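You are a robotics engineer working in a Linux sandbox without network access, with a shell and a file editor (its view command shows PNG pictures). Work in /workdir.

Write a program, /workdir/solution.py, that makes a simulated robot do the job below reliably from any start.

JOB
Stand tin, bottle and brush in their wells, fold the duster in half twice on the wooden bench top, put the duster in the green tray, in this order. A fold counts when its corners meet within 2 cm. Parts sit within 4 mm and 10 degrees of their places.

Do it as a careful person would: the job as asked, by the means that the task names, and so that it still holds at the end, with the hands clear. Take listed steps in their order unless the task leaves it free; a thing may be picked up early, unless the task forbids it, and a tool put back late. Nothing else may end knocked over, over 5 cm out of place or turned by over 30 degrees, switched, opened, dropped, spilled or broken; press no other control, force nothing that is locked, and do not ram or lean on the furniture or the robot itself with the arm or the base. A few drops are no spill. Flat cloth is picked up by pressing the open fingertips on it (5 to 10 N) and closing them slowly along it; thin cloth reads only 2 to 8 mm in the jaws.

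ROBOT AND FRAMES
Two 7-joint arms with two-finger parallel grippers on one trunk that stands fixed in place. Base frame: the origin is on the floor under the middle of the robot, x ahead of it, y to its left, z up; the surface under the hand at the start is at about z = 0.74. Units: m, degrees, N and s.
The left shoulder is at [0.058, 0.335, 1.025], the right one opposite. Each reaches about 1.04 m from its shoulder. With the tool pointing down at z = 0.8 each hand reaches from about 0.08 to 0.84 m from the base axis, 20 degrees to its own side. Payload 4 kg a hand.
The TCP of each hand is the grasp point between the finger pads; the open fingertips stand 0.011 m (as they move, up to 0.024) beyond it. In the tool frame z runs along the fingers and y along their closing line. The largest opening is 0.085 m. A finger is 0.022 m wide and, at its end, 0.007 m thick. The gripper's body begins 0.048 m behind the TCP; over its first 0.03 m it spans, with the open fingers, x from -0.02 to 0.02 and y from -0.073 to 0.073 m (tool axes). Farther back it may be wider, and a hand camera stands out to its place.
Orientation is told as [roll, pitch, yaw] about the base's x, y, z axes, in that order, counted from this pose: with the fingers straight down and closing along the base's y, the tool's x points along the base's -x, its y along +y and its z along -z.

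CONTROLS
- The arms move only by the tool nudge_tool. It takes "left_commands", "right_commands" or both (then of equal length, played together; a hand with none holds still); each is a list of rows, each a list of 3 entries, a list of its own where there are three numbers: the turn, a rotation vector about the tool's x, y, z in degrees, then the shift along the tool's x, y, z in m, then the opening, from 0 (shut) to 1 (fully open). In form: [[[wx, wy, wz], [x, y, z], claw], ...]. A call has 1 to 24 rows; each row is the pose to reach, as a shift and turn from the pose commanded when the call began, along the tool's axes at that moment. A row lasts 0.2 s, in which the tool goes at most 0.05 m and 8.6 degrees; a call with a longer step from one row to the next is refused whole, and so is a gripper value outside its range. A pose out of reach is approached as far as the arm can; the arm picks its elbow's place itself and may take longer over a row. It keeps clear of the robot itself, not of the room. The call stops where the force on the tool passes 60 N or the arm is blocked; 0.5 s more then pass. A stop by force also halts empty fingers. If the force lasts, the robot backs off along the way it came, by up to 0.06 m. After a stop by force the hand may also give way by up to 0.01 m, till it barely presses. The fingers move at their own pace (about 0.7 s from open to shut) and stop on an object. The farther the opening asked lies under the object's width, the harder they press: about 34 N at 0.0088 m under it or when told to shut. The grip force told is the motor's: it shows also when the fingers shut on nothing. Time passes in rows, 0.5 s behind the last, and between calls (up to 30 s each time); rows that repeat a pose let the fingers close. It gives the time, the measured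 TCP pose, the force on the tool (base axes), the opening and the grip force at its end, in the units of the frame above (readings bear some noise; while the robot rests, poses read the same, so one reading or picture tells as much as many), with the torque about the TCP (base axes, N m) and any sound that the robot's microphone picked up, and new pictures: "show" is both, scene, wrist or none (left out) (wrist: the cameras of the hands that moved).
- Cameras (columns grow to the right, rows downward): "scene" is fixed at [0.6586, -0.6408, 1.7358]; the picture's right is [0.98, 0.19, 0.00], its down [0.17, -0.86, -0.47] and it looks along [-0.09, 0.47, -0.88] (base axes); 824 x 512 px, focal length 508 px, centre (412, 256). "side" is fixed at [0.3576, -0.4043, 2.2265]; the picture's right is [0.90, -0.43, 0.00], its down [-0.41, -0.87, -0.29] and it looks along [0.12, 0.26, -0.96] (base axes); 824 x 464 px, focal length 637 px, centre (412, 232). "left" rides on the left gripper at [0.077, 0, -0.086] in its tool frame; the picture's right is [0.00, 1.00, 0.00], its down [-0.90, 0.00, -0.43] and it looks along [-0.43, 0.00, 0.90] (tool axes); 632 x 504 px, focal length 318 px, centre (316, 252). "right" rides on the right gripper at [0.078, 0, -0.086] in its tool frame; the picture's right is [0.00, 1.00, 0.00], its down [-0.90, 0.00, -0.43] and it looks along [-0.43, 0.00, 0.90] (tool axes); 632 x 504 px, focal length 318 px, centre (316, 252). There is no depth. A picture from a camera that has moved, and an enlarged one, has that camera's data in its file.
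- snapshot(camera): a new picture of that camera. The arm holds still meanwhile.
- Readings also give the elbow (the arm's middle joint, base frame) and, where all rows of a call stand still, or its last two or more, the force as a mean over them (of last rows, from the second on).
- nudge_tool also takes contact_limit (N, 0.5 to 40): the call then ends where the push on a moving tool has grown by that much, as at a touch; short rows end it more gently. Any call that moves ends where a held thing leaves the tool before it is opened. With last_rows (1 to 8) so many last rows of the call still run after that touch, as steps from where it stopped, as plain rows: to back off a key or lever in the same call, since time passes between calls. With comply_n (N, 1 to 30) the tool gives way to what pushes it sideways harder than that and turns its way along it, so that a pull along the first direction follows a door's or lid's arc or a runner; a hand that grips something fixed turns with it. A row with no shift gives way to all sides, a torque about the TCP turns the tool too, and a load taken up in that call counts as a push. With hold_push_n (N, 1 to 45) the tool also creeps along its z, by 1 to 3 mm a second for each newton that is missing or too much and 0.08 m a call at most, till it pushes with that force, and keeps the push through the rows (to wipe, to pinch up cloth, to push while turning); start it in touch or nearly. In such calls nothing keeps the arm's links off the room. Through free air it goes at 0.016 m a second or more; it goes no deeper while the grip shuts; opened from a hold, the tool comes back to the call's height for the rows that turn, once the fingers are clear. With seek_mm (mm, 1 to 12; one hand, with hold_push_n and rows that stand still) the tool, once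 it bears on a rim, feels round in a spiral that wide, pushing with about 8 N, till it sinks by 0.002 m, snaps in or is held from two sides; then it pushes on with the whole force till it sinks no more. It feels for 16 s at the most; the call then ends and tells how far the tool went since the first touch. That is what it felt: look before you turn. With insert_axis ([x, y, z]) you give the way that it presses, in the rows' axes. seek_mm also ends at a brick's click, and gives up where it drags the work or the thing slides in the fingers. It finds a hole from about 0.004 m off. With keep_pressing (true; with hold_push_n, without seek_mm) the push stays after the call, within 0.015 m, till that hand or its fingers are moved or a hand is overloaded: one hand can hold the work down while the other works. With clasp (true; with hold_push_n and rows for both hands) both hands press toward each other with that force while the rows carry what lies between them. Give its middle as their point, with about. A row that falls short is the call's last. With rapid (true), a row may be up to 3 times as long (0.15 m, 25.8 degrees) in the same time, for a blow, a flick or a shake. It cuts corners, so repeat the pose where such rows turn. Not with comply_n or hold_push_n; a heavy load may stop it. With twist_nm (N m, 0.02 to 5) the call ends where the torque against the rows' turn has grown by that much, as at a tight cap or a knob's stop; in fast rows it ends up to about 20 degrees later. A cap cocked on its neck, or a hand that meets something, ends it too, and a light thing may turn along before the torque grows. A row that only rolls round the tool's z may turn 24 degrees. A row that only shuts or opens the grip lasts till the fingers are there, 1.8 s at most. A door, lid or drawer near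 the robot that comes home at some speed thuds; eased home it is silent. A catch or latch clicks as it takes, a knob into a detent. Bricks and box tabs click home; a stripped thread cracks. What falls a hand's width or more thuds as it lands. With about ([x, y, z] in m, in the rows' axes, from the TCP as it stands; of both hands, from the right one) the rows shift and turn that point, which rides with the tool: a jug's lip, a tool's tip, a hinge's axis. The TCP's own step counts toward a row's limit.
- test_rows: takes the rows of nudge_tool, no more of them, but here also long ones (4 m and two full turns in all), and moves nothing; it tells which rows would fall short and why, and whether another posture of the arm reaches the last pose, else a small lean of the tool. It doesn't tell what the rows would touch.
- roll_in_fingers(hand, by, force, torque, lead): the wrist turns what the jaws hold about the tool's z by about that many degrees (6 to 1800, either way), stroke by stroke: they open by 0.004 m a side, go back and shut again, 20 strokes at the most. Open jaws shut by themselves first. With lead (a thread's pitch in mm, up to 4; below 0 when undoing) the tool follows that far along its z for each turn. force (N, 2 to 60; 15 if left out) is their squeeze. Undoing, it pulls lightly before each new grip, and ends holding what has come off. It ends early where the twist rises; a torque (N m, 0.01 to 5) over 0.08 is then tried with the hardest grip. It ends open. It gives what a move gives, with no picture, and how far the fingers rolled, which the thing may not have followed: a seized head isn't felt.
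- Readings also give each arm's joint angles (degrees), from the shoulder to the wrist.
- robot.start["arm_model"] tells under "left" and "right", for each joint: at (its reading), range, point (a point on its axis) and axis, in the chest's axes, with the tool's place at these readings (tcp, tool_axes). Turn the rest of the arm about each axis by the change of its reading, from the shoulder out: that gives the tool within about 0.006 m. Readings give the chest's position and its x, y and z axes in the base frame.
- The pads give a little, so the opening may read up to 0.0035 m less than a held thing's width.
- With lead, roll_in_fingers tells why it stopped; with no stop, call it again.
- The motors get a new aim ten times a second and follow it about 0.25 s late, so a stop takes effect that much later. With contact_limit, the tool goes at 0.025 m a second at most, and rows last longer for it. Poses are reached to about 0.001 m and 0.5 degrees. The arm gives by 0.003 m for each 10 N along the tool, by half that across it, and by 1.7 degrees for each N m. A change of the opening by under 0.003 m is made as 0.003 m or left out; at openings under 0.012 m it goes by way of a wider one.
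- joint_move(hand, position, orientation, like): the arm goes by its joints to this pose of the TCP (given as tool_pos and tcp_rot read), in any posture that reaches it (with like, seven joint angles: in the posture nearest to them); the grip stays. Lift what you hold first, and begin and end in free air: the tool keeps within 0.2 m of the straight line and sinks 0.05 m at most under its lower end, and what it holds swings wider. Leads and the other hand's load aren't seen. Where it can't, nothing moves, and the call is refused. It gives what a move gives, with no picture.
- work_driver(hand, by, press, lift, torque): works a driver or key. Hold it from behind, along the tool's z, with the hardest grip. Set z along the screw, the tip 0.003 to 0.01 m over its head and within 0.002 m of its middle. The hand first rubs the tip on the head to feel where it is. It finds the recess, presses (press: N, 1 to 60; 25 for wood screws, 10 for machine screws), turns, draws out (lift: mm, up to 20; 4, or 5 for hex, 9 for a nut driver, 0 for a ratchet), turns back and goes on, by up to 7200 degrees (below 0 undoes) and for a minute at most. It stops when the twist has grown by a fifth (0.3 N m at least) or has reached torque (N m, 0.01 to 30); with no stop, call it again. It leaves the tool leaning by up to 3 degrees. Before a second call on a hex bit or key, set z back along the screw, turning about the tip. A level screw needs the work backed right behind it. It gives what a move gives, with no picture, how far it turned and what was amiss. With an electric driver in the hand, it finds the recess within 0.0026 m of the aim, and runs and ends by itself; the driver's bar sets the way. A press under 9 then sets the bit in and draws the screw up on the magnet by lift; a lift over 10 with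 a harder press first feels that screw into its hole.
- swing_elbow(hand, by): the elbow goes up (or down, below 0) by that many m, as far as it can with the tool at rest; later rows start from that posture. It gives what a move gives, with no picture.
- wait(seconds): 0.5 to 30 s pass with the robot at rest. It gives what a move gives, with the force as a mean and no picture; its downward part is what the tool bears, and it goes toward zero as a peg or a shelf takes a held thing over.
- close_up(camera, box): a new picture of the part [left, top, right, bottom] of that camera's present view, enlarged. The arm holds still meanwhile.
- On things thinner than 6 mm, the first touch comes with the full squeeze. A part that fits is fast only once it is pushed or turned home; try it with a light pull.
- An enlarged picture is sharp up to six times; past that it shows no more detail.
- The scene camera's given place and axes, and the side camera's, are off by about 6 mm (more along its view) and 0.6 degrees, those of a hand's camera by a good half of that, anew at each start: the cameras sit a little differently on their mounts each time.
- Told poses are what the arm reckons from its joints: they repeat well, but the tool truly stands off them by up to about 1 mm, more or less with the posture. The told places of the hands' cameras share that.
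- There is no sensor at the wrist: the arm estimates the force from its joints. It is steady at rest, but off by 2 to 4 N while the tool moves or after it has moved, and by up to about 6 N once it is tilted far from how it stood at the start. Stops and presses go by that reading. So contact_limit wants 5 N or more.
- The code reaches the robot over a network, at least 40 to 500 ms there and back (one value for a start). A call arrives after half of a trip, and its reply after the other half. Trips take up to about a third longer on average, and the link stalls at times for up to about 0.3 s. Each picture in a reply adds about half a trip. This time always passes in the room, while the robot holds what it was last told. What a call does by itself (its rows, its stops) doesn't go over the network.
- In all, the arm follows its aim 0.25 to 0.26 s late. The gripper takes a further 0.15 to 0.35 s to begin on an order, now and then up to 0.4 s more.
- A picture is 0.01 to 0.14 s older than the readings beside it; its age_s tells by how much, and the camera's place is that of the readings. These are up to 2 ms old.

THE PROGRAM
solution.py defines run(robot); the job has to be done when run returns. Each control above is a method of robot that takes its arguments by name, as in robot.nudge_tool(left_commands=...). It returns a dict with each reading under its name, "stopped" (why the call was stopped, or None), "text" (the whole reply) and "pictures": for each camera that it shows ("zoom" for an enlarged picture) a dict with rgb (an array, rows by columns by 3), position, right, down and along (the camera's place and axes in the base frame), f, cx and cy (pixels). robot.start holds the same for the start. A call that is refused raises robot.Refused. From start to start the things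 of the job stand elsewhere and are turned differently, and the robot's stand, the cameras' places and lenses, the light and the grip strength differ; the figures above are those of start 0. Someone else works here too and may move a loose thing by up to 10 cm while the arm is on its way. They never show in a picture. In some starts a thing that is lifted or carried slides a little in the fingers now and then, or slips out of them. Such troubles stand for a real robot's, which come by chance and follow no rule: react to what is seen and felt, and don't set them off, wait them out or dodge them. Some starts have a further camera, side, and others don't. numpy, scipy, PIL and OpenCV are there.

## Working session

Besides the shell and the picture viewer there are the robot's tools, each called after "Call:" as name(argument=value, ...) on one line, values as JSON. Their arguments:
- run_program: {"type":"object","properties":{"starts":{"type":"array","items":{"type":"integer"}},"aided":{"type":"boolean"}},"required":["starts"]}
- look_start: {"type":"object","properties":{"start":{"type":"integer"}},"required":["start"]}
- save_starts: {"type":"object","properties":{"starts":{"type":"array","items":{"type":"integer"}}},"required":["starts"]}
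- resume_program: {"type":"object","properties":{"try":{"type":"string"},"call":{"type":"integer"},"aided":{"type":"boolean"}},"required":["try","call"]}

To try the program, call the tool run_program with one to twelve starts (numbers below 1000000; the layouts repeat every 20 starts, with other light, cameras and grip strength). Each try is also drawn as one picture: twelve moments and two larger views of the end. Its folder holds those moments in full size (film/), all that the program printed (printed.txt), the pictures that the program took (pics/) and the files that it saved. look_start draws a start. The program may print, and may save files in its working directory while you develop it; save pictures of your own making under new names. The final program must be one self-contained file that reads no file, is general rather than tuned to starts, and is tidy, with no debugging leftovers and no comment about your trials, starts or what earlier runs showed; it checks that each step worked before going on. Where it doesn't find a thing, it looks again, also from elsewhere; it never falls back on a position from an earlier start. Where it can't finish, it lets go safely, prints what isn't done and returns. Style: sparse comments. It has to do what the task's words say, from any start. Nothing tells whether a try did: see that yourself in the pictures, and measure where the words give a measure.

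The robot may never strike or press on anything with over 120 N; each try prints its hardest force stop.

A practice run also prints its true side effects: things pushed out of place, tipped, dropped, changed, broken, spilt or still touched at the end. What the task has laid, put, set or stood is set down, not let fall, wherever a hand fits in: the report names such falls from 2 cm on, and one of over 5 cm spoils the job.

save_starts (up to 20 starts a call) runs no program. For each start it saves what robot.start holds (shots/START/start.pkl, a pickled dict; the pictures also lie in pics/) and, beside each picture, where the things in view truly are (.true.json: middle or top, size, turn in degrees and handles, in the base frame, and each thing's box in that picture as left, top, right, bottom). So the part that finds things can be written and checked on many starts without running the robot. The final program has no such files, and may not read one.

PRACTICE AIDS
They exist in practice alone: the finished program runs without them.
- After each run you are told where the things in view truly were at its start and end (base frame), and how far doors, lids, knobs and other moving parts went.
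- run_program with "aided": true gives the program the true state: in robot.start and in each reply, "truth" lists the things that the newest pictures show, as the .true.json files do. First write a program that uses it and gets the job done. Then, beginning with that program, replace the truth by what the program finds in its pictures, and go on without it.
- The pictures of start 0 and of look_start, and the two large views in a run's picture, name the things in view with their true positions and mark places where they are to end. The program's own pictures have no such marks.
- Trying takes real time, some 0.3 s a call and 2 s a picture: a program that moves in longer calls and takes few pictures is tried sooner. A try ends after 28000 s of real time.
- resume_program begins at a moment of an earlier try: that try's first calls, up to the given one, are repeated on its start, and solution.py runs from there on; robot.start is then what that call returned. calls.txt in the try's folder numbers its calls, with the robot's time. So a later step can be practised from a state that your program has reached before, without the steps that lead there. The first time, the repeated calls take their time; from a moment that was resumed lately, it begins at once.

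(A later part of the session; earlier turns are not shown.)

```bash
cd /workdir && cat dev/j.py
```

```text
class Trouble(Exception):
    pass


def reach(gap):
    """How far the fingertips stand beyond the TCP at this opening."""
    return np.sqrt(0.0573 ** 2 - (gap / 2 - 0.005) ** 2) - 0.0328


def hand_spheres(pose):
    half, tip = pose.gap / 2, reach(pose.gap)
    side = [[x, half + 0.004, tip - z, 0.005] for x in (-0.007, 0.007) for z in (0.004, 0.016, 0.028)]
    side += [[0, half + 0.014, tip - 0.042, 0.016], [0, 0.044 + half / 4, -0.06, 0.02], [0.085, 0.018, -0.105, 0.028]]
    body = [[0, 0, -0.074, 0.026], [0.05, 0, -0.14, 0.035], [-0.055, 0, -0.115, 0.026]]
    body += [[0, 0, -z, 0.048] for z in (0.12, 0.17, 0.23, 0.3)]
    spheres = np.r_[side, np.array(side) * [1, -1, 1, 1], body]
    return pose.p + spheres[:, :3] @ pose.axes.T, spheres[:, 3]


def within_reach(hand, pose):
    arm = pose.p - 0.309 * pose.axes[:, 2] - [0.058, 0.335 * SIGN[hand], 1.025]
    return (0.28 < np.linalg.norm(arm) < 0.718 and pose.lean @ unit(arm) > -16
            and abs(pose.yaw - bearing(arm) - 180 * SIGN[hand]) < 135)


def easy_yaw(hand, p, yaw, period=360):
    """The turn, equal to yaw but for whole periods, that lies nearest the middle of the wrist's range."""
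    middle = azimuth(hand, p) + 180 * SIGN[hand]
    return middle + wrap(yaw - middle, period)


class Workplace(Arms):
    """The arms with their cameras and what these have seen."""

    def __init__(self, robot):
        super().__init__(robot)
        self.items, self.seated, self.tray, self.cloth = job_items(), [], None, None
        self.mount, self.gains = {}, {}

    def begin(self):
        views = []
        for hand in HANDS:
            picture = self.state['pictures'][hand]
            self.mount[hand] = camera_mount(picture, self.pose(hand), self.width(hand))
            self.gains[hand] = white_balance(View(picture, self.mount[hand]))
            views.append(View(picture, self.mount[hand], self.gains[hand]))
        self.low, self.high = find_bench(views)
        for hand in HANDS:
            if self.state[hand + '_joint angles'][1] < 0:
                self.call('joint_move', hand=hand, position=[0.36, 0.3 * SIGN[hand], 1.1], orientation=[0, 0, 180],
                          like=[0, 5, 0, 100, 0, 75, 0])
        self.move_both({h: self.lookout(h, self.station(0.24 * SIGN[h])) for h in HANDS})
        views += [self.look(hand) for hand in HANDS]
        self.low, self.high = find_bench(views)
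        for view in views:
            self.spot_tray(view)
            self.spot_items(view)
            self.cloth = find_cloth(view, self.on_top, BENCH) or self.cloth

    def station(self, y):
        return np.array([self.high[0] - 0.21, (self.low[1] + self.high[1]) / 2 + y, BENCH])

    def lookout(self, hand, spot, height=0.35):
        return Pose(at(spot - X * 0.055, BENCH + height), 180 * SIGN[hand], X * 10)

    def look(self, hand):
        return View(self.snap(hand), self.mount[hand], self.gains[hand])

    def search(self, near, found):
        """Look from over a spot, then from other places, till found accepts a picture."""
        spots = [] if near is None else [near, near + [-0.06, 0.06, 0], near - [0.03, 0.08, 0]]
        spots += [self.station(y) - X * back for back in (0, 0.12) for y in (0.26, 0, -0.26)]
        for index, spot in enumerate(spots):
            spot = at([min(spot[0], self.high[0] - 0.15), spot[1]], BENCH)
            for hand in sorted(HANDS, key=lambda h: np.linalg.norm(self.pose(h).p - spot) + 0.2 * self.is_parked(h)):
                pose = self.lookout(hand, spot, 0.4 if index else 0.35)
                if within_reach(hand, pose):
                    self.go(hand, pose)
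                    if found(self.look(hand)):
                        return True
                    break
        return False

    def on_top(self, points, margin=0.0):
        return ((points[..., :2] > self.low + margin) & (points[..., :2] < self.high - margin)).all(-1)

    def on_tray(self, points, margin=0.0):
        return (abs(self.tray.local(points)[..., :2]) < Tray.HALF + margin).all(-1)

    def ground(self, p):
        """The height of what a thing would stand on there; None off the wooden top."""
        if self.tray and self.on_tray(p):
            return BENCH + (Tray.DECK if self.tray.local(p)[0] > 0.062 else Tray.FLOOR)
        return BENCH if self.on_top(p, -0.03) else None

    def spot_tray(self, view):
        tray = find_tray(view, [item for item in self.items if item not in self.seated], self.tray)
        self.tray = tray or self.tray
        for item in self.seated:
            item.foot = self.tray.well(item)
        return tray is not None

    def spot_items(self, view):
        seen = []
        for item in self.items:
            if item not in self.seated:
                score, foot, axis = item.find(view, self.ground)
                if score > 0.62:
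                    item.foot, item.axis = foot, axis
                    seen.append(item)
        return seen

    def clearance(self, centres, radii, skip=None):
        """The least distance of these spheres from the wall, the things on the top and those beside it."""
        beside = np.maximum(centres[:, 1] - self.high[1], self.low[1] - centres[:, 1])
        gaps = [self.high[0] - centres[:, 0]]
        for start, height in ((0.03, 0.03), (0.1, 0.125)):
            gaps.append(np.hypot(np.maximum(start - beside, 0), np.maximum(centres[:, 2] - BENCH - height, 0)))
        for item in self.items:
            if item is not skip and item.foot is not None:
                along = (centres - item.foot) @ item.axis
                across = np.linalg.norm(centres - item.foot - along[:, None] * item.axis, axis=1) - item.radius
                beyond = np.maximum(along - item.height, -along)
                gaps.append(np.hypot(np.maximum(across, 0), np.maximum(beyond, 0)))
        return (np.min(gaps, 0) - radii).min()

    def room(self, hand, poses, skip=None):
        """The hand's least clearance in these poses; far below zero where the arm can't take them."""
        if not all(within_reach(hand, pose) for pose in poses):
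            return -1
        return min(self.clearance(*hand_spheres(pose), skip) for pose in poses)

    def parked(self, hand):
        return Pose([0.33, 0.55 * SIGN[hand], 1.0], 200 * SIGN[hand])

    def is_parked(self, hand):
        return np.linalg.norm(self.pose(hand).p - self.parked(hand).p) < 0.05

    def way(self, hand, pose):
        """Rows that take the empty hand to a pose over the things on the top."""
        now = self.pose(hand)
        if np.linalg.norm(now.p - pose.p) < 0.03 and abs(now.yaw - pose.yaw) < 10:
            return self.trace(now, [pose])
        return self.trace(now, [p.but(p=at(p.p, max(p.p[2], SAFE))) for p in (now, pose)] + [pose])

    def go(self, hand, pose):
        """Move one empty hand, with the other one out of its way."""
        other = HANDS[hand == 'left']
        tracks = {hand: self.way(hand, pose)}
        if not self.is_parked(other):
            tracks[other] = self.way(other, self.parked(other))
            wait = max(len(tracks[other]) - len(tracks[hand]) + 3, 3)
            tracks[hand] = [self.pose(hand)] * wait + tracks[hand]
        return self.play(tracks)


class Grip:
    """How a hand holds an item: its lean toward its camera's side and the item's foot in the tool's axes."""

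    def __init__(self, hand, item, tilt, offset):
        self.hand, self.item, self.tilt, self.offset = hand, item, tilt, offset

    @classmethod
    def standing(cls, hand, item, tilt):
        sin, cos = np.sin(np.radians(tilt)), np.cos(np.radians(tilt))
        bite = min(item.height / 6, 0.012)
        up = item.tip + 0.011 * sin + bite * cos
        return cls(hand, item, tilt, np.array([-up * sin, 0, up * cos + reach(2 * item.radius) - bite]))

    @classmethod
    def lying(cls, hand, item, tilt):
        sin, cos = np.sin(np.radians(tilt)), np.cos(np.radians(tilt))
        along, under = item.height * 0.42, min(item.radius - 0.003 - 0.011 * sin, 0.008)
        return cls(hand, item, tilt, np.array([along * cos + under * sin, 0,
                                               along * sin - under * cos + reach(2 * item.radius)]))

    def pose(self, foot, yaw, spare=-0.005):
        pose = Pose(foot, yaw, -heading(yaw) * self.tilt, 2 * (self.item.radius + spare))
        return pose.moved(-pose.axes @ self.offset)

    def way_in(self, foot, yaw, spare):
        return [self.pose(foot, yaw, spare).backed(back) for back in (0, 0.035, 0.07, HOVER)]


class Stowing(Workplace):
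    """Standing the tin, the bottle and the brush in their wells."""

    def best_yaw(self, grip, foot, spare, wanted=None):
        yaws = azimuth(grip.hand, foot) + SIGN[grip.hand] * np.arange(50, 311, 10)
        wanted = yaws.mean() if wanted is None else wanted
        return max((min(self.room(grip.hand, grip.way_in(foot, yaw, spare), grip.item), 0.018)
                    - 2e-5 * abs(yaw - wanted), yaw) for yaw in yaws)

    def free_spots(self, item, near):
        """Level places, nearest first, where an item can be set down."""
        grid = np.stack(np.meshgrid(np.arange(0.3, 0.8, 0.04), np.arange(-0.5, 0.5, 0.04), BENCH), -1).reshape(-1, 3)
        spots = [p for p in grid[self.on_top(grid, 0.06) & ~self.on_tray(grid, 0.06)] if not self.cloth
                 or (abs((p - self.cloth.centre) @ self.cloth.axes)[:2] > self.cloth.size / 2 + 0.03).any()]
        spots += [self.tray.point([x, y, Tray.FLOOR]) for x in (-0.08, -0.02) for y in (-0.04, 0.04)]
        spots = [p for p in spots if self.clearance(p[None] + Z * 0.02, 0.06, item) > 0]
        return sorted(spots, key=lambda p: np.linalg.norm(p - near))

    def take(self, grip, yaw):
        """Come up to an item by stages, checking that it is still where it was seen, and grip it."""
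        hand, item = grip.hand, grip.item

        def pose():
            turn = yaw if item.upright else yaw + wrap(bearing(item.axis) - yaw)
            return grip.pose(item.foot, turn, 0.01)

        for move, back in ((self.go, HOVER), (self.move, 0.045)):
            move(hand, pose().backed(back))
            foot, axis = item.foot, item.axis
            if item not in self.spot_items(self.look(hand)):
                item.foot = None
            if item.foot is None or np.linalg.norm(item.foot - foot) > 0.01 or item.axis @ axis < 0.95:
                self.move(hand, self.pose(hand).backed(HOVER - back))
                return False
        self.move(hand, pose().backed(0.03), pose(), step=0.015)
        self.play({hand: [pose().but(gap=2 * item.radius + g / 1000) for g in (12, 6, 1, -4, -10, -10, -10)]})
        self.note('gripped', item, hand)
        if self.holds(grip):
            return True
        self.let_go(grip)
        return False

    def holds(self, grip):
        return abs(self.width(grip.hand) - 2 * grip.item.radius + 0.0005) < 0.004

    def let_go(self, grip):
        pose = self.pose(grip.hand).but(gap=2 * grip.item.radius + 0.01)
        self.play({grip.hand: [pose.but(gap=pose.gap - 0.006), pose, pose]})
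        self.move(grip.hand, pose.backed(0.03), step=0.015)
        self.move(grip.hand, pose.backed(HOVER))

    def carry(self, grip, goal, goal_yaw):
        """Take an item to just over goal, no higher than the things in between require."""
        hand, item, now = grip.hand, grip.item, self.pose(grip.hand)
        foot = now.p + now.axes @ grip.offset
        count = int(max(np.linalg.norm(goal - foot) / 0.03, abs(goal_yaw - now.yaw) / 7)) + 2
        share = np.linspace(0, 1, count)
        base = BENCH + (0 if item.upright else item.radius)

        def route(moved, turned):
            return [(at(foot + (goal - foot) * m, base), now.yaw + (goal_yaw - now.yaw) * t) for m, t in zip(moved, turned)]

        steps = max((route(share, share), route(np.minimum(share * 1.5, 1), np.maximum(share * 1.5 - 0.5, 0))),
                    key=lambda r: sum(within_reach(hand, grip.pose(p + Z * 0.04, yaw)) for p, yaw in r))

        def clear(index, lift):
            p, yaw = steps[index]
            axis = Z if item.upright else heading(yaw)
            body = p + Z * lift + axis * np.linspace(item.radius * 0.7, item.height, 4)[:, None]
            spheres = hand_spheres(grip.pose(p + Z * lift, yaw, 0))
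            room = min(self.clearance(*spheres, item), self.clearance(body, item.radius, item))
            return room > (0.012 if 1 < index < count - 2 else 0.004)

        needed = [next((lift for lift in (0.04, 0.06, 0.08, 0.1) if clear(i, lift)), 0.12) for i in range(count)]
        poses = [grip.pose(p + Z * max(needed[max(i - 1, 0):i + 2]), yaw) for i, (p, yaw) in enumerate(steps)]
        return not self.move(hand, *poses, grip.pose(at(goal, base + 0.04), goal_yaw), step=0.035) and self.holds(grip)

    def lower(self, grip, goal, yaw):
        """Go down on goal till the item touches; gives how far over goal it then is."""
        self.move(grip.hand, grip.pose(goal + Z * 0.03, yaw), step=0.02)
        self.move(grip.hand, grip.pose(goal - Z * 0.003, yaw), step=0.005, contact_limit=6)
        self.note('touch', grip.item, grip.hand)
        return self.pose(grip.hand).p[2] - grip.pose(goal, yaw).p[2]

    def set_down(self, grip, spots):
        """Put the held item on the first of these spots that has room for the hand."""
        for spot in spots:
            goal = spot + Z * (0 if grip.item.upright else grip.item.radius)
            merit, yaw = self.best_yaw(grip, goal, 0.005, self.pose(grip.hand).yaw)
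            if merit > 0.008:
                if self.carry(grip, goal, yaw):
                    self.lower(grip, goal, yaw)
                return

    def insert(self, grip):
        hand, item = grip.hand, grip.item
        for _ in range(3):
            well = self.tray.well(item)
            merit, yaw = self.best_yaw(grip, well, 0.005, self.pose(hand).yaw)
            if merit < 0 or not self.carry(grip, well, yaw) or not self.spot_tray(self.look(hand)):
                return False
            if np.linalg.norm(self.tray.well(item) - well) < 0.008:
                break
        well = self.tray.well(item)
        if self.lower(grip, well, yaw) > 0.006 and self.holds(grip):
            pose = self.pose(hand)
            self.play({hand: [pose] * 3}, hold_push_n=9, seek_mm=5, insert_axis=(-Z @ pose.axes).tolist())
            self.note('seek', item, hand)
        return self.pose(hand).p[2] < grip.pose(well, yaw).p[2] + 0.011

    def sits(self, item, view):
        self.spot_tray(view)
        well = self.tray.well(item)
        score, foot, _ = item.confirm(view, well, Tray.DECK - Tray.FLOOR)
        print('sits', round(score, 2), (foot - well) * 1000)
        return score > 0.6 and np.linalg.norm(foot - well) < 0.004

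    def move_standing(self, item):
        """Take a standing item to its well, or into the tray first where no one grip serves both ends."""
        options = []
        for hand, tilt in product(HANDS, (0, 12, 22, 30, 37, 44)):
            grip = Grip.standing(hand, item, tilt)
            take, yaw = self.best_yaw(grip, item.foot, 0.01)
            cost = 1.5e-4 * tilt + 0.003 * (hand == 'left')
            if take > -0.005:
                put, _ = self.best_yaw(grip, self.tray.well(item), 0.005, yaw)
                options.append((min(take, put) - cost, True, grip, yaw))
                if not self.on_tray(item.foot):
                    put, _ = self.best_yaw(grip, self.tray.middle, 0.005, yaw)
                    options.append((min(take, put) - cost - 0.011, False, grip, yaw))
        if not options:
            raise Trouble(f'no hand gets at the {item.name}')
        merit, direct, grip, yaw = max(options, key=lambda option: option[0])
        print(item.name, grip.hand, grip.tilt, round(yaw), round(merit, 4), direct)
        if not self.take(grip, yaw):
            return
        if not (direct and self.insert(grip)) and self.holds(grip):
            self.set_down(grip, [self.tray.middle] + self.free_spots(item, self.tray.middle))
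        self.finish_move(grip)

    def finish_move(self, grip):
        item = grip.item
        self.let_go(grip)
        view = self.look(grip.hand)
        self.note('let go', item, grip.hand)
        item.foot = None
        if self.sits(item, view):
            item.foot, item.axis = self.tray.well(item), Z
            self.seated.append(item)

    def move_lying(self, item):
        """Stand a lying item up, or first turn it where the hand can't come from its top end."""
        options = []
        for hand, tilt in product(HANDS, (50, 0)):
            grip = Grip.lying(hand, item, tilt)
            yaw = easy_yaw(hand, item.foot, bearing(item.axis))
            room = self.room(hand, grip.way_in(item.foot, yaw, 0.01), item)
            options.append((min(room, 0.012) + 1.8e-4 * tilt - 1e-5 * abs(yaw - easy_yaw(hand, item.foot, 0, 1)), grip, yaw))
        merit, grip, yaw = max(options, key=lambda option: option[0])
        print(item.name, 'lying', grip.hand, grip.tilt, round(yaw), round(merit, 4))
        if merit < -0.005:
            raise Trouble(f'no hand gets at the fallen {item.name}')
        if not self.take(grip, yaw):
            return
        hand, spots = grip.hand, self.free_spots(item, item.foot)
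        if grip.tilt:
            grip = Grip(hand, item, grip.tilt - 90, grip.offset)
            high = self.pose(hand).moved(Z * 0.07)
            item.axis = Z
            if not self.move(hand, high, high.but(lean=grip.pose(item.foot, high.yaw).lean), step=0.03):
                self.set_down(grip, spots)
        else:
            for spot in [item.foot - Z * item.radius] + spots:
                goal, yaw = spot + Z * item.radius, azimuth(hand, spot) + 180 * SIGN[hand]
                if self.room(hand, Grip.lying(hand, item, 50).way_in(goal, yaw, 0.01) + [grip.pose(goal, yaw)], item) > 0.02:
                    if self.carry(grip, goal, yaw):
                        self.lower(grip, goal, yaw)
                    break
        self.finish_move(grip)

    def stand(self, item):
        near = None
        for _ in range(12):
            if not self.tray and not self.search(self.station(-0.26), self.spot_tray):
                raise Trouble('the tray is nowhere to be seen')
            if item.foot is None and not self.search(near, lambda v: (self.spot_tray(v), item in self.spot_items(v))[1]):
                raise Trouble(f'the {item.name} is nowhere to be seen')
            (self.move_standing if item.upright else self.move_lying)(item)
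            if item in self.seated:
                return
            near = min((self.pose(hand) for hand in HANDS), key=lambda pose: pose.p[2]).backed(-HOVER).p
        raise Trouble(f'the {item.name} does not stand in its well')
```

```bash
cd /workdir && cat dev/c.py dev/d.py dev/r2.py
```

```text
def tip_pose(tip, inward, tilt, gap, yaw):
    """The hand leaning along its closing line, with the inner edge of its lower fingertip at tip."""
    pose = Pose(tip, yaw, inward * tilt, gap)
    across = inward * np.cos(np.radians(tilt)) + Z * np.sin(np.radians(tilt))
    return pose.backed(reach(gap)).moved(across * gap / 2)


class Laying:
    """A drag that lays a hanging fold flat: its spine comes to lie at spot and the rest trails inward."""

    def __init__(self, spot, inward, yaw, tilt, track):
        self.inward, self.yaw, self.tilt = inward, yaw, tilt
        self.tips = [spot + inward * d + Z * h for d, h, _ in track]
        self.poses = [tip_pose(tip, inward, tilt * share, 0, yaw) for tip, (_, _, share) in zip(self.tips, track)]

    def opened(self, gap):
        return tip_pose(self.tips[-1], self.inward, self.tilt, gap, self.yaw)


class Folding(Stowing):
    """Folding the duster twice and putting it in the tray."""

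    def survey_cloth(self, near, z=BENCH + 0.002):
        def found(view):
            self.spot_tray(view)
            self.cloth = find_cloth(view, lambda p: self.on_top(p, -0.005), z)
            return self.cloth is not None

        if not self.search(near, found):
            raise Trouble('the duster is nowhere to be seen')
        self.dus('seen')
        return self.cloth

    def pinch(self, poses, push):
        """Press the open fingertips on the cloth and close them along it."""
        self.play({h: [p.moved(-Z * 0.0017 * i) for i in (1, 2, 3)] for h, p in poses.items()}, hold_push_n=push)
        down = {hand: self.pose(hand) for hand in poses}
        self.play({h: [p.but(gap=p.gap * max(0, 1 - i / 8)) for i in range(1, 11)] for h, p in down.items()},
                  hold_push_n=push)
        self.play({hand: [self.pose(hand).moved(Z * 0.002)] * 3 for hand in poses})
        self.dus('pinch')
        return all(self.width(hand) > 0.001 for hand in poses)

    def release(self, hands, gap, away=0.0):
        poses = {hand: self.pose(hand).but(gap=gap) for hand in hands}
        self.play({h: [p, p] + self.trace(p, [p.moved(Z * 0.05 + away)], 0.03) for h, p in poses.items()})

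    def strip_centre(self, cloth):
        """Where the once folded duster is to lie: clear of the tray, of the bench's edges and in easy reach."""
        x = np.clip(0.48, self.low[0] + 0.15, self.high[0] - 0.14)
        swept = np.stack(np.meshgrid(np.linspace(-0.13, 0.09, 8), np.linspace(-0.16, 0.16, 9), 0), -1).reshape(-1, 3)
        spots = [np.array([x, y, BENCH]) for y in np.arange(self.low[1] + 0.18, self.high[1] - 0.18, 0.01)]
        return max(spots, key=lambda p: -abs(p[1] - 0.03) - 0.5 * abs(p[1] - cloth.centre[1])
                   - self.on_tray(p + swept, 0.03).sum())

    def fold_once(self, cloth):
        """Pinch the middles of two opposite edges, lift the duster by that line and lay it down doubled."""
        edges = {'left': np.mean(cloth.side(3), 0), 'right': np.mean(cloth.side(1), 0)}
        centre, across = at(edges['left'] + edges['right'], 2 * BENCH) / 2, unit(edges['left'] - edges['right'])
        half = np.linalg.norm(edges['left'] - edges['right']) / 2 - 0.02

        def pair(p, across=Y, half=SIDE / 2 - 0.02, gap=0.0):
            return {h: Pose(p + across * SIGN[h] * half, bearing(across) - 90 + 90 * SIGN[h], gap=gap) for h in HANDS}

        over = pair(centre + Z * 0.15, across, half, 0.04)
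        for hand in sorted(HANDS, key=self.is_parked):
            self.play({hand: self.way(hand, over[hand])})
        if not all(cloth.still_lies(self.look(hand)) for hand in HANDS):
            return False
        down = pair(centre + Z * 0.03, across, half, 0.04)
        self.move_both(down)
        if not self.pinch(down, 7):
            self.release(HANDS, 0.042)
            return False
        end = self.strip_centre(cloth) + X * (SIDE / 4 - 0.008) + Z * self.P['low1']
        lost = (self.move_both(pair(centre + Z * 0.196, across), pair(at(end - X * 0.21, BENCH + 0.196)), step=0.025)
                or self.move_both(pair(at(end - X * 0.17, BENCH + 0.151)), pair(end - X * 0.042 + Z * 0.01),
                                  pair(end - X * 0.03), pair(end), step=0.02))
        self.dus('laid1 %s' % lost)
        self.release(HANDS, 0.042, X * 0.02)
        return True

    def bench_laying(self, hand, near, skew):
        """The best way to lay the hanging duster on the bare top; skew is its middle's place along the tool's x."""
        options = []
        for turn, x, y in product((0, -20, 20, -40, 40), np.arange(0.4, 0.66, 0.03), np.arange(-0.15, 0.2, 0.03)):
            inward, spot = heading(90 + turn), np.array([x, y, BENCH])
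            yaw = easy_yaw(hand, spot, 180 + turn)
            along = -heading(yaw)
            swept = np.array([spot + inward * d + along * (skew + w) for d in np.linspace(-0.01, 0.29, 7) for w in (-0.09, 0, 0.09)])
            if self.on_top(swept).all() and not self.on_tray(swept, 0.02).any():
                laying = Laying(spot, inward, yaw, 40, self.P['track'])
                room = self.room(hand, laying.poses + [laying.opened(0.04).backed(0.05)])
                options.append((min(room, 0.025) - 2e-4 * abs(turn) - 0.02 * np.linalg.norm(spot - near), laying))
        return max(options, key=lambda option: option[0], default=(-1, None))

    def tray_laying(self, hand, skew):
        options = []
        for side, flip, tilt in product((90, -90), (90, -90), (40, 32, 24, 16)):
            inward = heading(self.tray.yaw + side)
            yaw = easy_yaw(hand, self.tray.middle, bearing(inward) + flip)
            laying = Laying(self.tray.middle - inward * 0.078 + heading(yaw) * skew, inward, yaw, tilt, TRAY_TRACK)
            room = self.room(hand, laying.poses + [laying.opened(0.03).backed(0.05)])
            options.append((min(room, 0.02) + 3e-4 * tilt - 2e-5 * abs(yaw - self.pose(hand).yaw), laying))
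        return max(options, key=lambda option: option[0])

    def lay(self, hand, laying):
        print('lay', hand, laying.tips[-1] * 1000, round(bearing(laying.inward)), round(laying.yaw), laying.tilt)
        lost = self.move(hand, laying.poses[0], step=0.025)
        self.dus('hang %s' % lost)
        lost = lost or self.move(hand, *laying.poses[1:], step=0.018)
        self.play({hand: [laying.opened(gap) for gap in (0.008, 0.016, 0.024, 0.03, 0.03)]})
        self.move(hand, laying.opened(0.03).backed(0.04), step=0.012)
        self.dus('laid %s' % lost)

    def fold_again(self, cloth):
        """Raise a ridge across the strip's middle, lift the strip by it and lay it down doubled."""
        crease, loose = np.mean(cloth.side(2), 0), np.mean(cloth.side(0), 0)
        far = np.cross(unit(cloth.corners[3] - cloth.corners[2]), Z)
        spot = at(crease - far * 0.014, BENCH + reach(0.08) + 0.008)
        seeds = {hand: Pose(spot, easy_yaw(hand, spot, bearing(far) + 180), gap=0.08) for hand in HANDS}
        hand = 'right' if within_reach('right', seeds['right'].moved(Z * 0.05)) else 'left'
        seed = seeds[hand]
        self.go(hand, seed.moved(Z * 0.09))
        if not cloth.still_lies(self.look(hand)):
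            return False
        self.move(hand, seed)
        self.pinch({hand: seed}, 10)
        self.move(hand, self.pose(hand).moved(Z * 0.006))
        self.release([hand], 0.035)
        inset = (crease - loose) @ far - self.P['off']
        ridge = seed.but(p=at(crease - far * inset, BENCH + self.P['zp']), gap=0.05)
        self.move(hand, ridge.moved(Z * 0.05), ridge)
        self.play({hand: [ridge.but(gap=gap) for gap in (0.03, 0.015, 0, 0, 0)]})
        self.dus('ridge')
        self.move(hand, self.pose(hand).but(p=at(ridge.p, BENCH + 0.21)), step=0.02)
        _, laying = self.bench_laying(hand, cloth.centre, inset - SIDE / 4)
        self.lay(hand, laying)
        self.spine = laying
        return True

    def scoop(self, hand, cloth):
        """Slide one finger under the spine of the folded duster, grip it and lift it; gives its middle's offset."""
        ends = min((cloth.side(i) for i in range(4)), key=lambda s: (s[0] + s[1]) @ self.spine.inward)
        along = unit(ends[1] - ends[0])
        inward, middle = np.cross(Z, along), np.mean(ends, 0)
        yaw = easy_yaw(hand, middle, bearing(inward) + 90)
        tip = at(middle - along * 0.02 + inward * 0.009, BENCH + 0.006)
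        pose = tip_pose(tip, inward, 40, 0.04, yaw)
        self.go(hand, pose.moved(Z * 0.08 - inward * 0.04))
        if not cloth.still_lies(self.look(hand)):
            return None
        self.move(hand, pose.moved(Z * 0.03 - inward * 0.03), pose.moved(-inward * 0.025), step=0.03)
        self.move(hand, pose, step=0.006)
        rows = [tip_pose(tip, inward, 40, gap, yaw).but(gap=gap - 0.005) for gap in np.linspace(0.04, 0.005, 8)]
        self.play({hand: rows + [tip_pose(tip + Z * 0.001, inward, 40, 0.004, yaw).but(gap=0)] * 4})
        self.dus('scoop')
        self.move(hand, Pose(at(pose.p + inward * 0.09, BENCH + 0.21), yaw, gap=0), step=0.02)
        return 0.02

    def duster(self):
        cloth = self.survey_cloth(self.cloth.centre if self.cloth else None)
        while not self.fold_once(cloth):
            cloth = self.survey_cloth(cloth.centre)
        cloth = self.survey_cloth(self.strip_centre(cloth))
        while not self.fold_again(cloth):
            cloth = self.survey_cloth(cloth.centre)
        cloth = self.survey_cloth(self.spine.tips[-1] + self.spine.inward * 0.07, BENCH + 0.005)
        while (skew := self.scoop('right', cloth)) is None:
            cloth = self.survey_cloth(cloth.centre, BENCH + 0.005)
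        _, laying = self.tray_laying('right', skew)
        self.lay('right', laying)
        self.survey_cloth(self.tray.middle, BENCH + 0.009)

import traceback,time,os,re
_log=open('log.txt','w')
np.set_printoptions(precision=1,suppress=True,linewidth=200)
def print(*a):
    _log.write(' '.join(str(x) for x in a)+'\n'); _log.flush()
NAME={'tin':'polish tin','bottle':'oil bottle','brush':'track brush'}
def variant(): return int(re.search(r'start(\d+)', os.getcwd()).group(1))//20
def thing(a,name): return next((t for t in a.state.get('truth',[]) if t['name']==name),None)
def note(a,tag,item,hand):
    t=thing(a,NAME[item.name]); p=a.pose(hand); g=thing(a,'green tray')
    s=f"{a.state['time']:.0f}s {tag} w{a.width(hand)*1000:.1f} F{np.round(a.state[hand+'_wrist_force']).astype(int)}"
    if t:
        c=np.array(t['centre']); s+=f" inhand{(c-p.p)@p.axes*1000} tilt{t['tilt']} z{(t['foot_top_z'][0]-BENCH)*1000:.0f}"
        if g: s+=f" well{(c-Tray(*g['centre'][:2],g['yaw']).well(item))[:2]*1000} tray{(a.tray.origin-g['centre'])[:2]*1000}"
    if tag=='seek': s+=' '+' '.join(l for l in a.state['text'].split('\n') if not l.startswith(('left_','right_','time','chest')))[:300]
    print(s)
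Workplace.note=note
def dus(a,tag=''):
    t=thing(a,'duster'); s=f"{a.state['time']:.0f}s {tag} w{a.width('left')*1000:.1f}/{a.width('right')*1000:.1f}"
    if tag=='seen': s=f"{a.state['time']:.0f}s seen {a.cloth.size*1000} {a.cloth.fill:.2f} yaw{a.cloth.yaw:.0f}"
    if t and tag.split()[0] in('seen','hang'):
        C=np.array(t['own_corners']); D=lambda i,j: round(1000*np.linalg.norm(C[i]-C[j]))
        s+=f" top{(t['top_z']-.74)*1000:.0f} D {D(0,3)} {D(1,2)} | {D(0,1)} {D(2,3)} | {D(0,2)} {D(1,3)}"
        if D(0,1)<100: s+=' '+' '.join('(%d %d %d)'%tuple(np.round((c-C.mean(0))*1000)) for c in C)
        elif D(0,3)>100: s+=f" err{np.abs(a.cloth.corners-C)[:,:2].max()*1000:.0f}"
    print(s)
Workplace.dus=dus
def run(robot):
    a=Folding(robot)
    a.P=dict(low1=0.03,off=0.047,zp=0.030,track=((0.31,0.185,0.7),(0.29,0.16,0.7),(0.2,0.115,0.7),(0.043,0.018,1),(0.028,0.01,1),(0.008,0.01,1)))
    try:
        a.begin()
        for it in a.items: a.stand(it)
        a.duster()
    except Exception: print(traceback.format_exc())
```

```bash
cd /workdir && cat t10.py | head -50; sed -i 's/it\.mark\b/it.mark_height/g' t10.py; time python3 t10.py 2>&1 | tail -50; ./mk.sh dev/m.py dev/v.py dev/f.py dev/j.py dev/c.py dev/d.py dev/r2.py
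```

```text
from ld import *
globals().update(use('m.py','v.py','f.py'))
np.set_printoptions(precision=2,suppress=True,linewidth=200)
M=pickle.load(open('mounts.pkl','rb')); NAME={'tin':'polish tin','bottle':'oil bottle','brush':'track brush'}
E={k:[] for k in('bench','tray','tin','bottle','brush')}; tm=np.zeros(3)
for s in STARTS:
    a=Arms(R(s)); T=things(s); V={}
    for h in HANDS:
        p=a.state['pictures'][h]; V[h]=View(p,M[s,h],white_balance(View(p,M[s,h])))
    t=time.time(); lo,hi=find_bench(V.values()); e=((lo+hi)/2-T['wooden bench top']['top'][:2])*1000; E['bench'].append(e); tm[0]+=time.time()-t
    if abs(e).max()>12: print(s,'bench',e)
    t=time.time(); tr=find_tray(V['right'],job_items()); g=T['green tray']; tm[1]+=time.time()-t
    if tr is None: print(s,'no tray')
    else:
        e=np.r_[(tr.origin[:2]-g['centre'][:2])*1000,wrap(tr.yaw-g['yaw'])]; E['tray'].append(np.r_[e,fit_tray(V['right'],tr,job_items(),(2,))[1]])
        if abs(e).max()>3: print(s,'tray',e)
    ground=lambda p: BENCH if (p[:2]>lo-.02).all() and (p[:2]<hi+.02).all() else None
    for it in job_items():
        c=np.array(T[NAME[it.name]]['centre'])
        for h in HANDS:
            t=time.time(); sc,foot,ax=it.find(V[h],ground); tm[2]+=time.time()-t
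            uv=V[h].project(at(c,BENCH+it.mark)); clear=V[h].covers(uv) and (uv[1]<280 or 240<uv[0]<390)
            if sc>0.5:
                e=(foot-c)[:2]*1000
                if abs(e).max()>4 or ax[2]<1: print(s,h,it.name,round(sc,2),e,ax,uv,clear)
                else: E[it.name].append(np.r_[e,sc])
            elif clear: print(s,h,it.name,'missed',round(sc,2),uv)
for k,x in E.items(): x=np.array(x); print(k,len(x),x.mean(0),x.std(0),x.min(0))
print(tm/len(STARTS))
cat:425: RuntimeWarning: Mean of empty slice.
numpy/_core/_methods.py:136: RuntimeWarning: invalid value encountered in divide
  ret = um.true_divide(
3 left bottle 0.81 [144.46  -1.94] [-1.   -0.01  0.  ] [302.07 387.59] True
8 left brush missed 0.47 [354.65 122.86]
11 right tin 0.8 [2.69 4.86] [0. 0. 1.] [597.22 365.06] False
19 right brush 0.81 [-4.88 -5.61] [0.66 0.75 0.  ] [609.79 379.24] False
124 right bottle 0.57 [ 65.96 145.72] [ 0. -1.  0.] [568.78 399.35] False
bench 40 [0.52 1.3 ] [1.75 1.52] [-4. -1.]
tray 40 [-0.22 -0.04  0.13  0.99] [0.8  0.73 0.31 0.02] [-1.96 -1.73 -0.54  0.9 ]
tin 41 [0.15 0.25 0.82] [0.96 0.58 0.05] [-2.18 -1.39  0.72]
bottle 41 [0.67 0.48 0.81] [1.3  1.05 0.05] [-2.55 -1.08  0.71]
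brush 44 [0.05 0.27 0.85] [0.92 0.73 0.05] [-1.95 -2.17  0.7 ]
[0.05 0.53 0.24]
real	0m34.185s
user	0m34.280s
sys	0m1.802s
```

Call:
run_program(starts=[153,140,165,166], aided=true)

```text
start 153: the program ran to its end; ended at 144 s after 65 calls; force stops 0; side effects: none; picture: runs/019_start153/film.png
truly, at the start (base frame, m): green tray middle [0.567, -0.299, 0.752], turned 78.0 degrees; polish tin middle [0.674, 0.293, 0.758], turned 12.0 degrees; oil bottle middle [0.547, 0.247, 0.79], turned -115.0 degrees; track brush middle [0.611, 0.325, 0.783], turned -131.0 degrees; duster middle [0.528, 0.087, 0.742], its own corners [[0.355, 0.224, 0.741], [0.388, -0.082, 0.741], [0.701, -0.049, 0.742], [0.669, 0.243, 0.741]], 96% lying open; wooden bench top top [0.562, -0.025, 0.74], turned 90.0 degrees; green tray top [0.559, -0.338, 0.744], turned 78.0 degrees; guide block middle [0.545, 0.455, 0.751], turned -90.0 degrees; guide block middle [0.615, 0.455, 0.751], turned -90.0 degrees; sash stile middle [0.615, 0.53, 0.8], turned -180.0 degrees; sash roller middle [0.52, 0.54, 0.758], turned -90.0 degrees; sash stile middle [0.615, 0.615, 0.8], turned -180.0 degrees; sash roller middle [0.52, 0.625, 0.758], turned -90.0 degrees; rivet carton middle [0.56, -0.51, 0.748], turned 0.0 degrees; roller carton middle [0.425, -0.51, 0.75], turned 0.0 degrees
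truly, at the end (base frame, m): green tray middle [0.566, -0.292, 0.752], turned 78.0 degrees; polish tin middle [0.648, -0.206, 0.762], turned -85.0 degrees; oil bottle middle [0.577, -0.19, 0.793], turned -131.0 degrees; track brush middle [0.519, -0.178, 0.787], turned -129.0 degrees; duster middle [0.528, 0.087, 0.742], its own corners [[0.355, 0.224, 0.741], [0.388, -0.082, 0.741], [0.701, -0.049, 0.742], [0.669, 0.243, 0.741]], 96% lying open; wooden bench top top [0.562, -0.025, 0.74], turned 90.0 degrees; green tray top [0.558, -0.331, 0.744], turned 78.0 degrees; dust seal middle [0.44, 0.625, 0.752], turned -90.0 degrees; sash roller middle [0.52, 0.54, 0.758], turned -90.0 degrees; sash roller middle [0.52, 0.625, 0.758], turned -90.0 degrees; guide block middle [0.545, 0.455, 0.751], turned -90.0 degrees; sash stile middle [0.615, 0.53, 0.8], turned -180.0 degrees; sash stile middle [0.615, 0.615, 0.8], turned -180.0 degrees; roller rail middle [0.405, 0.825, 0.762], turned -90.0 degrees; guide block middle [0.615, 0.455, 0.751], turned -90.0 degrees
truly, parts that move: brown card box right front ear turns from 90 (shut) to 0 (open) degrees: -0 at the start, -0 to -0 on the way, -0 at the end; brown card box inner wall turns from 90 (shut) to 0 (open) degrees: -0 at the start, -0 to -0 on the way, -0 at the end; brown card box wall top turns from 90 (shut) to 0 (open) degrees: -0 at the start, -0 to -0 on the way, -0 at the end; brown card box front wall turns from 90 (shut) to 0 (open) degrees: -0 at the start, -0 to -0 on the way, -0 at the end; brown card box right side turns from 90 (shut) to 0 (open) degrees: 0 at the start, 0 to 0 on the way, 0 at the end; brown card box left front ear turns from 90 (shut) to 0 (open) degrees: -0 at the start, -0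 to -0 on the way, -0 at the end

start 140: the program ran to its end; ended at 226 s after 111 calls; force stops 0; side effects: none; picture: runs/019_start140/film.png
truly, at the start (base frame, m): green tray middle [0.648, -0.282, 0.752], turned 2.0 degrees; polish tin middle [0.59, 0.267, 0.758], turned 67.0 degrees; oil bottle middle [0.762, 0.12, 0.789], turned -82.0 degrees; track brush middle [0.734, 0.186, 0.783], turned 8.0 degrees; duster middle [0.59, 0.01, 0.742], its own corners [[0.415, 0.15, 0.741], [0.448, -0.161, 0.741], [0.765, -0.126, 0.742], [0.729, 0.17, 0.741]], 98% lying open; wooden bench top top [0.612, -0.075, 0.74], turned 90.0 degrees; green tray top [0.608, -0.283, 0.744], turned 2.0 degrees; guide block middle [0.595, 0.405, 0.751], turned -90.0 degrees
truly, at the end (base frame, m): green tray middle [0.645, -0.281, 0.752], turned 3.0 degrees; polish tin middle [0.75, -0.338, 0.762], turned 67.0 degrees; oil bottle middle [0.747, -0.266, 0.793], turned -76.0 degrees; track brush middle [0.745, -0.207, 0.787], turned -80.0 degrees; duster middle [0.606, -0.264, 0.755], its own corners [[0.56, -0.208, 0.749], [0.555, -0.216, 0.745], [0.563, -0.186, 0.755], [0.568, -0.209, 0.748]], 20% lying open; wooden bench top top [0.612, -0.075, 0.74], turned 90.0 degrees; green tray top [0.605, -0.283, 0.744], turned 3.0 degrees; dust seal middle [0.49, 0.575, 0.752], turned -90.0 degrees; sash roller middle [0.57, 0.575, 0.758], turned -90.0 degrees; sash roller middle [0.57, 0.49, 0.758], turned -90.0 degrees; roller rail middle [0.455, 0.775, 0.762], turned -90.0 degrees; guide block middle [0.595, 0.405, 0.751], turned -90.0 degrees; sash stile middle [0.665, 0.565, 0.8], turned -180.0 degrees; sash stile middle [0.665, 0.48, 0.8],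 turned -180.0 degrees; guide block middle [0.665, 0.405, 0.751], turned -90.0 degrees
truly, parts that move: brown card box inner wall turns from 90 (shut) to 0 (open) degrees: -0 at the start, -0 to -0 on the way, -0 at the end; brown card box left front ear turns from 90 (shut) to 0 (open) degrees: -0 at the start, -0 to -0 on the way, -0 at the end; brown card box right front ear turns from 90 (shut) to 0 (open) degrees: -0 at the start, -0 to -0 on the way, -0 at the end; brown card box wall top turns from 90 (shut) to 0 (open) degrees: -0 at the start, -0 to -0 on the way, -0 at the end; brown card box front wall turns from 90 (shut) to 0 (open) degrees: -0 at the start, -0 to -0 on the way, -0 at the end; brown card box right side turns from 90 (shut) to 0 (open) degrees: 0 at the start, 0 to 0 on the way, 0 at the end
solution.py:425: RuntimeWarning: Mean of empty slice.
  pixel = np.argwhere(numbers == number).mean(0)[::-1]
  ret = um.true_divide(

start 165: the program ran to its end; ended at 309 s after 190 calls; force stops 0; side effects: none; picture: runs/019_start165/film.png
truly, at the start (base frame, m): green tray middle [0.556, -0.173, 0.752], turned -87.0 degrees; polish tin middle [0.538, 0.388, 0.759], turned 87.0 degrees; oil bottle middle [0.658, 0.427, 0.789], turned 164.0 degrees; track brush middle [0.648, 0.346, 0.783], turned -78.0 degrees; duster middle [0.446, 0.209, 0.742], its own corners [[0.263, 0.336, 0.741], [0.317, 0.027, 0.741], [0.631, 0.085, 0.742], [0.577, 0.377, 0.741]], 98% lying open; wooden bench top top [0.461, 0.075, 0.74], turned 90.0 degrees; green tray top [0.554, -0.133, 0.744], turned -87.0 degrees; guide block middle [0.445, 0.555, 0.751], turned -90.0 degrees; guide block middle [0.515, 0.555, 0.751], turned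 -90.0 degrees; sash stile middle [0.515, 0.63, 0.8], turned -180.0 degrees; rivet carton middle [0.46, -0.41, 0.748], turned 0.0 degrees
truly, at the end (base frame, m): green tray middle [0.556, -0.174, 0.752], turned -87.0 degrees; polish tin middle [0.5, -0.279, 0.762], turned 85.0 degrees; oil bottle middle [0.571, -0.276, 0.793], turned 167.0 degrees; track brush middle [0.554, -0.134, 0.787], turned -82.0 degrees; duster middle [0.446, 0.209, 0.742], its own corners [[0.263, 0.336, 0.741], [0.317, 0.027, 0.741], [0.631, 0.085, 0.742], [0.576, 0.378, 0.741]], 98% lying open; wooden bench top top [0.461, 0.075, 0.74], turned 90.0 degrees; green tray top [0.554, -0.134, 0.744], turned -87.0 degrees; guide block middle [0.445, 0.555, 0.751], turned -90.0 degrees; sash roller middle [0.42, 0.64, 0.758], turned -90.0 degrees; sash stile middle [0.515, 0.63, 0.8], turned -180.0 degrees; guide block middle [0.515, 0.555, 0.751], turned -90.0 degrees; sash stile middle [0.515, 0.715, 0.8], turned -180.0 degrees; rivet carton middle [0.46, -0.41, 0.748], turned 0.0 degrees; roller carton middle [0.325, -0.41, 0.75], turned 0.0 degrees; brown card box inner wall middle [0.415, -0.521, 0.741], turned to -0.0 degrees (shut 90.0, open 0.0)
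truly, parts that move: brown card box inner wall turns from 90 (shut) to 0 (open) degrees: -0 at the start, -0 to -0 on the way, -0 at the end; brown card box wall top turns from 90 (shut) to 0 (open) degrees: -0 at the start, -0 to -0 on the way, -0 at the end; brown card box left front ear turns from 90 (shut) to 0 (open) degrees: -0 at the start, -0 to -0 on the way, -0 at the end; brown card box front wall turns from 90 (shut) to 0 (open) degrees: -0 at the start, -0 to -0 on the way, -0 at the end; brown card box right front ear turns from 90 (shut) to 0 (open) degrees: -0 at the start, -0 to -0 on the way, -0 at the end; brown card box right side turns from 90 (shut) to 0 (open) degrees: 0 at the start, 0 to 0 on the way, 0 at the end
solution.py:425: RuntimeWarning: Mean of empty slice.
  pixel = np.argwhere(numbers == number).mean(0)[::-1]
  ret = um.true_divide(

start 166: the program ran to its end; ended at 275 s after 142 calls; force stops 0; side effects: none; picture: runs/019_start166/film.png
truly, at the start (base frame, m): green tray middle [0.604, -0.266, 0.752], turned 81.0 degrees; polish tin middle [0.722, 0.236, 0.758], turned 105.0 degrees; oil bottle middle [0.44, 0.272, 0.789], turned -83.0 degrees; track brush middle [0.608, 0.289, 0.783], turned 14.0 degrees; duster middle [0.54, 0.06, 0.742], its own corners [[0.365, 0.199, 0.741], [0.398, -0.111, 0.741], [0.715, -0.076, 0.742], [0.679, 0.22, 0.741]], 98% lying open; wooden bench top top [0.562, -0.025, 0.74], turned 90.0 degrees; green tray top [0.598, -0.306, 0.744], turned 81.0 degrees; guide block middle [0.545, 0.455, 0.751], turned -90.0 degrees; guide block middle [0.615, 0.455, 0.751], turned -90.0 degrees; sash stile middle [0.615, 0.53, 0.8], turned -180.0 degrees; rivet carton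 middle [0.56, -0.51, 0.748], turned 0.0 degrees; sash roller middle [0.52, 0.54, 0.758], turned -90.0 degrees; roller carton middle [0.425, -0.51, 0.75], turned 0.0 degrees
truly, at the end (base frame, m): green tray middle [0.604, -0.266, 0.752], turned 81.0 degrees; polish tin middle [0.682, -0.176, 0.762], turned 157.0 degrees; oil bottle middle [0.611, -0.163, 0.793], turned -104.0 degrees; track brush middle [0.552, -0.155, 0.787], turned 13.0 degrees; duster middle [0.594, -0.32, 0.747], its own corners [[0.513, -0.391, 0.75], [0.518, -0.387, 0.745], [0.512, -0.392, 0.747], [0.51, -0.385, 0.749]], 26% lying open; wooden bench top top [0.562, -0.025, 0.74], turned 90.0 degrees; green tray top [0.598, -0.306, 0.744], turned 81.0 degrees; guide block middle [0.545, 0.455, 0.751], turned -90.0 degrees; sash stile middle [0.615, 0.53, 0.8], turned -180.0 degrees; guide block middle [0.615, 0.455, 0.751], turned -90.0 degrees
truly, parts that move: brown card box inner wall turns from 90 (shut) to 0 (open) degrees: -0 at the start, -0 to -0 on the way, -0 at the end; brown card box wall top turns from 90 (shut) to 0 (open) degrees: -0 at the start, -0 to -0 on the way, -0 at the end; brown card box right front ear turns from 90 (shut) to 0 (open) degrees: -0 at the start, -0 to -0 on the way, -0 at the end; brown card box front wall turns from 90 (shut) to 0 (open) degrees: -0 at the start, -0 to -0 on the way, -0 at the end; brown card box right side turns from 90 (shut) to 0 (open) degrees: 0 at the start, 0 to 0 on the way, 0 at the end; brown card box left front ear turns from 90 (shut) to 0 (open) degrees: -0 at the start, -0 to -0 on the way, -0 at the end
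solution.py:425: RuntimeWarning: Mean of empty slice.
  pixel = np.argwhere(numbers == number).mean(0)[::-1]
  ret = um.true_divide(
```

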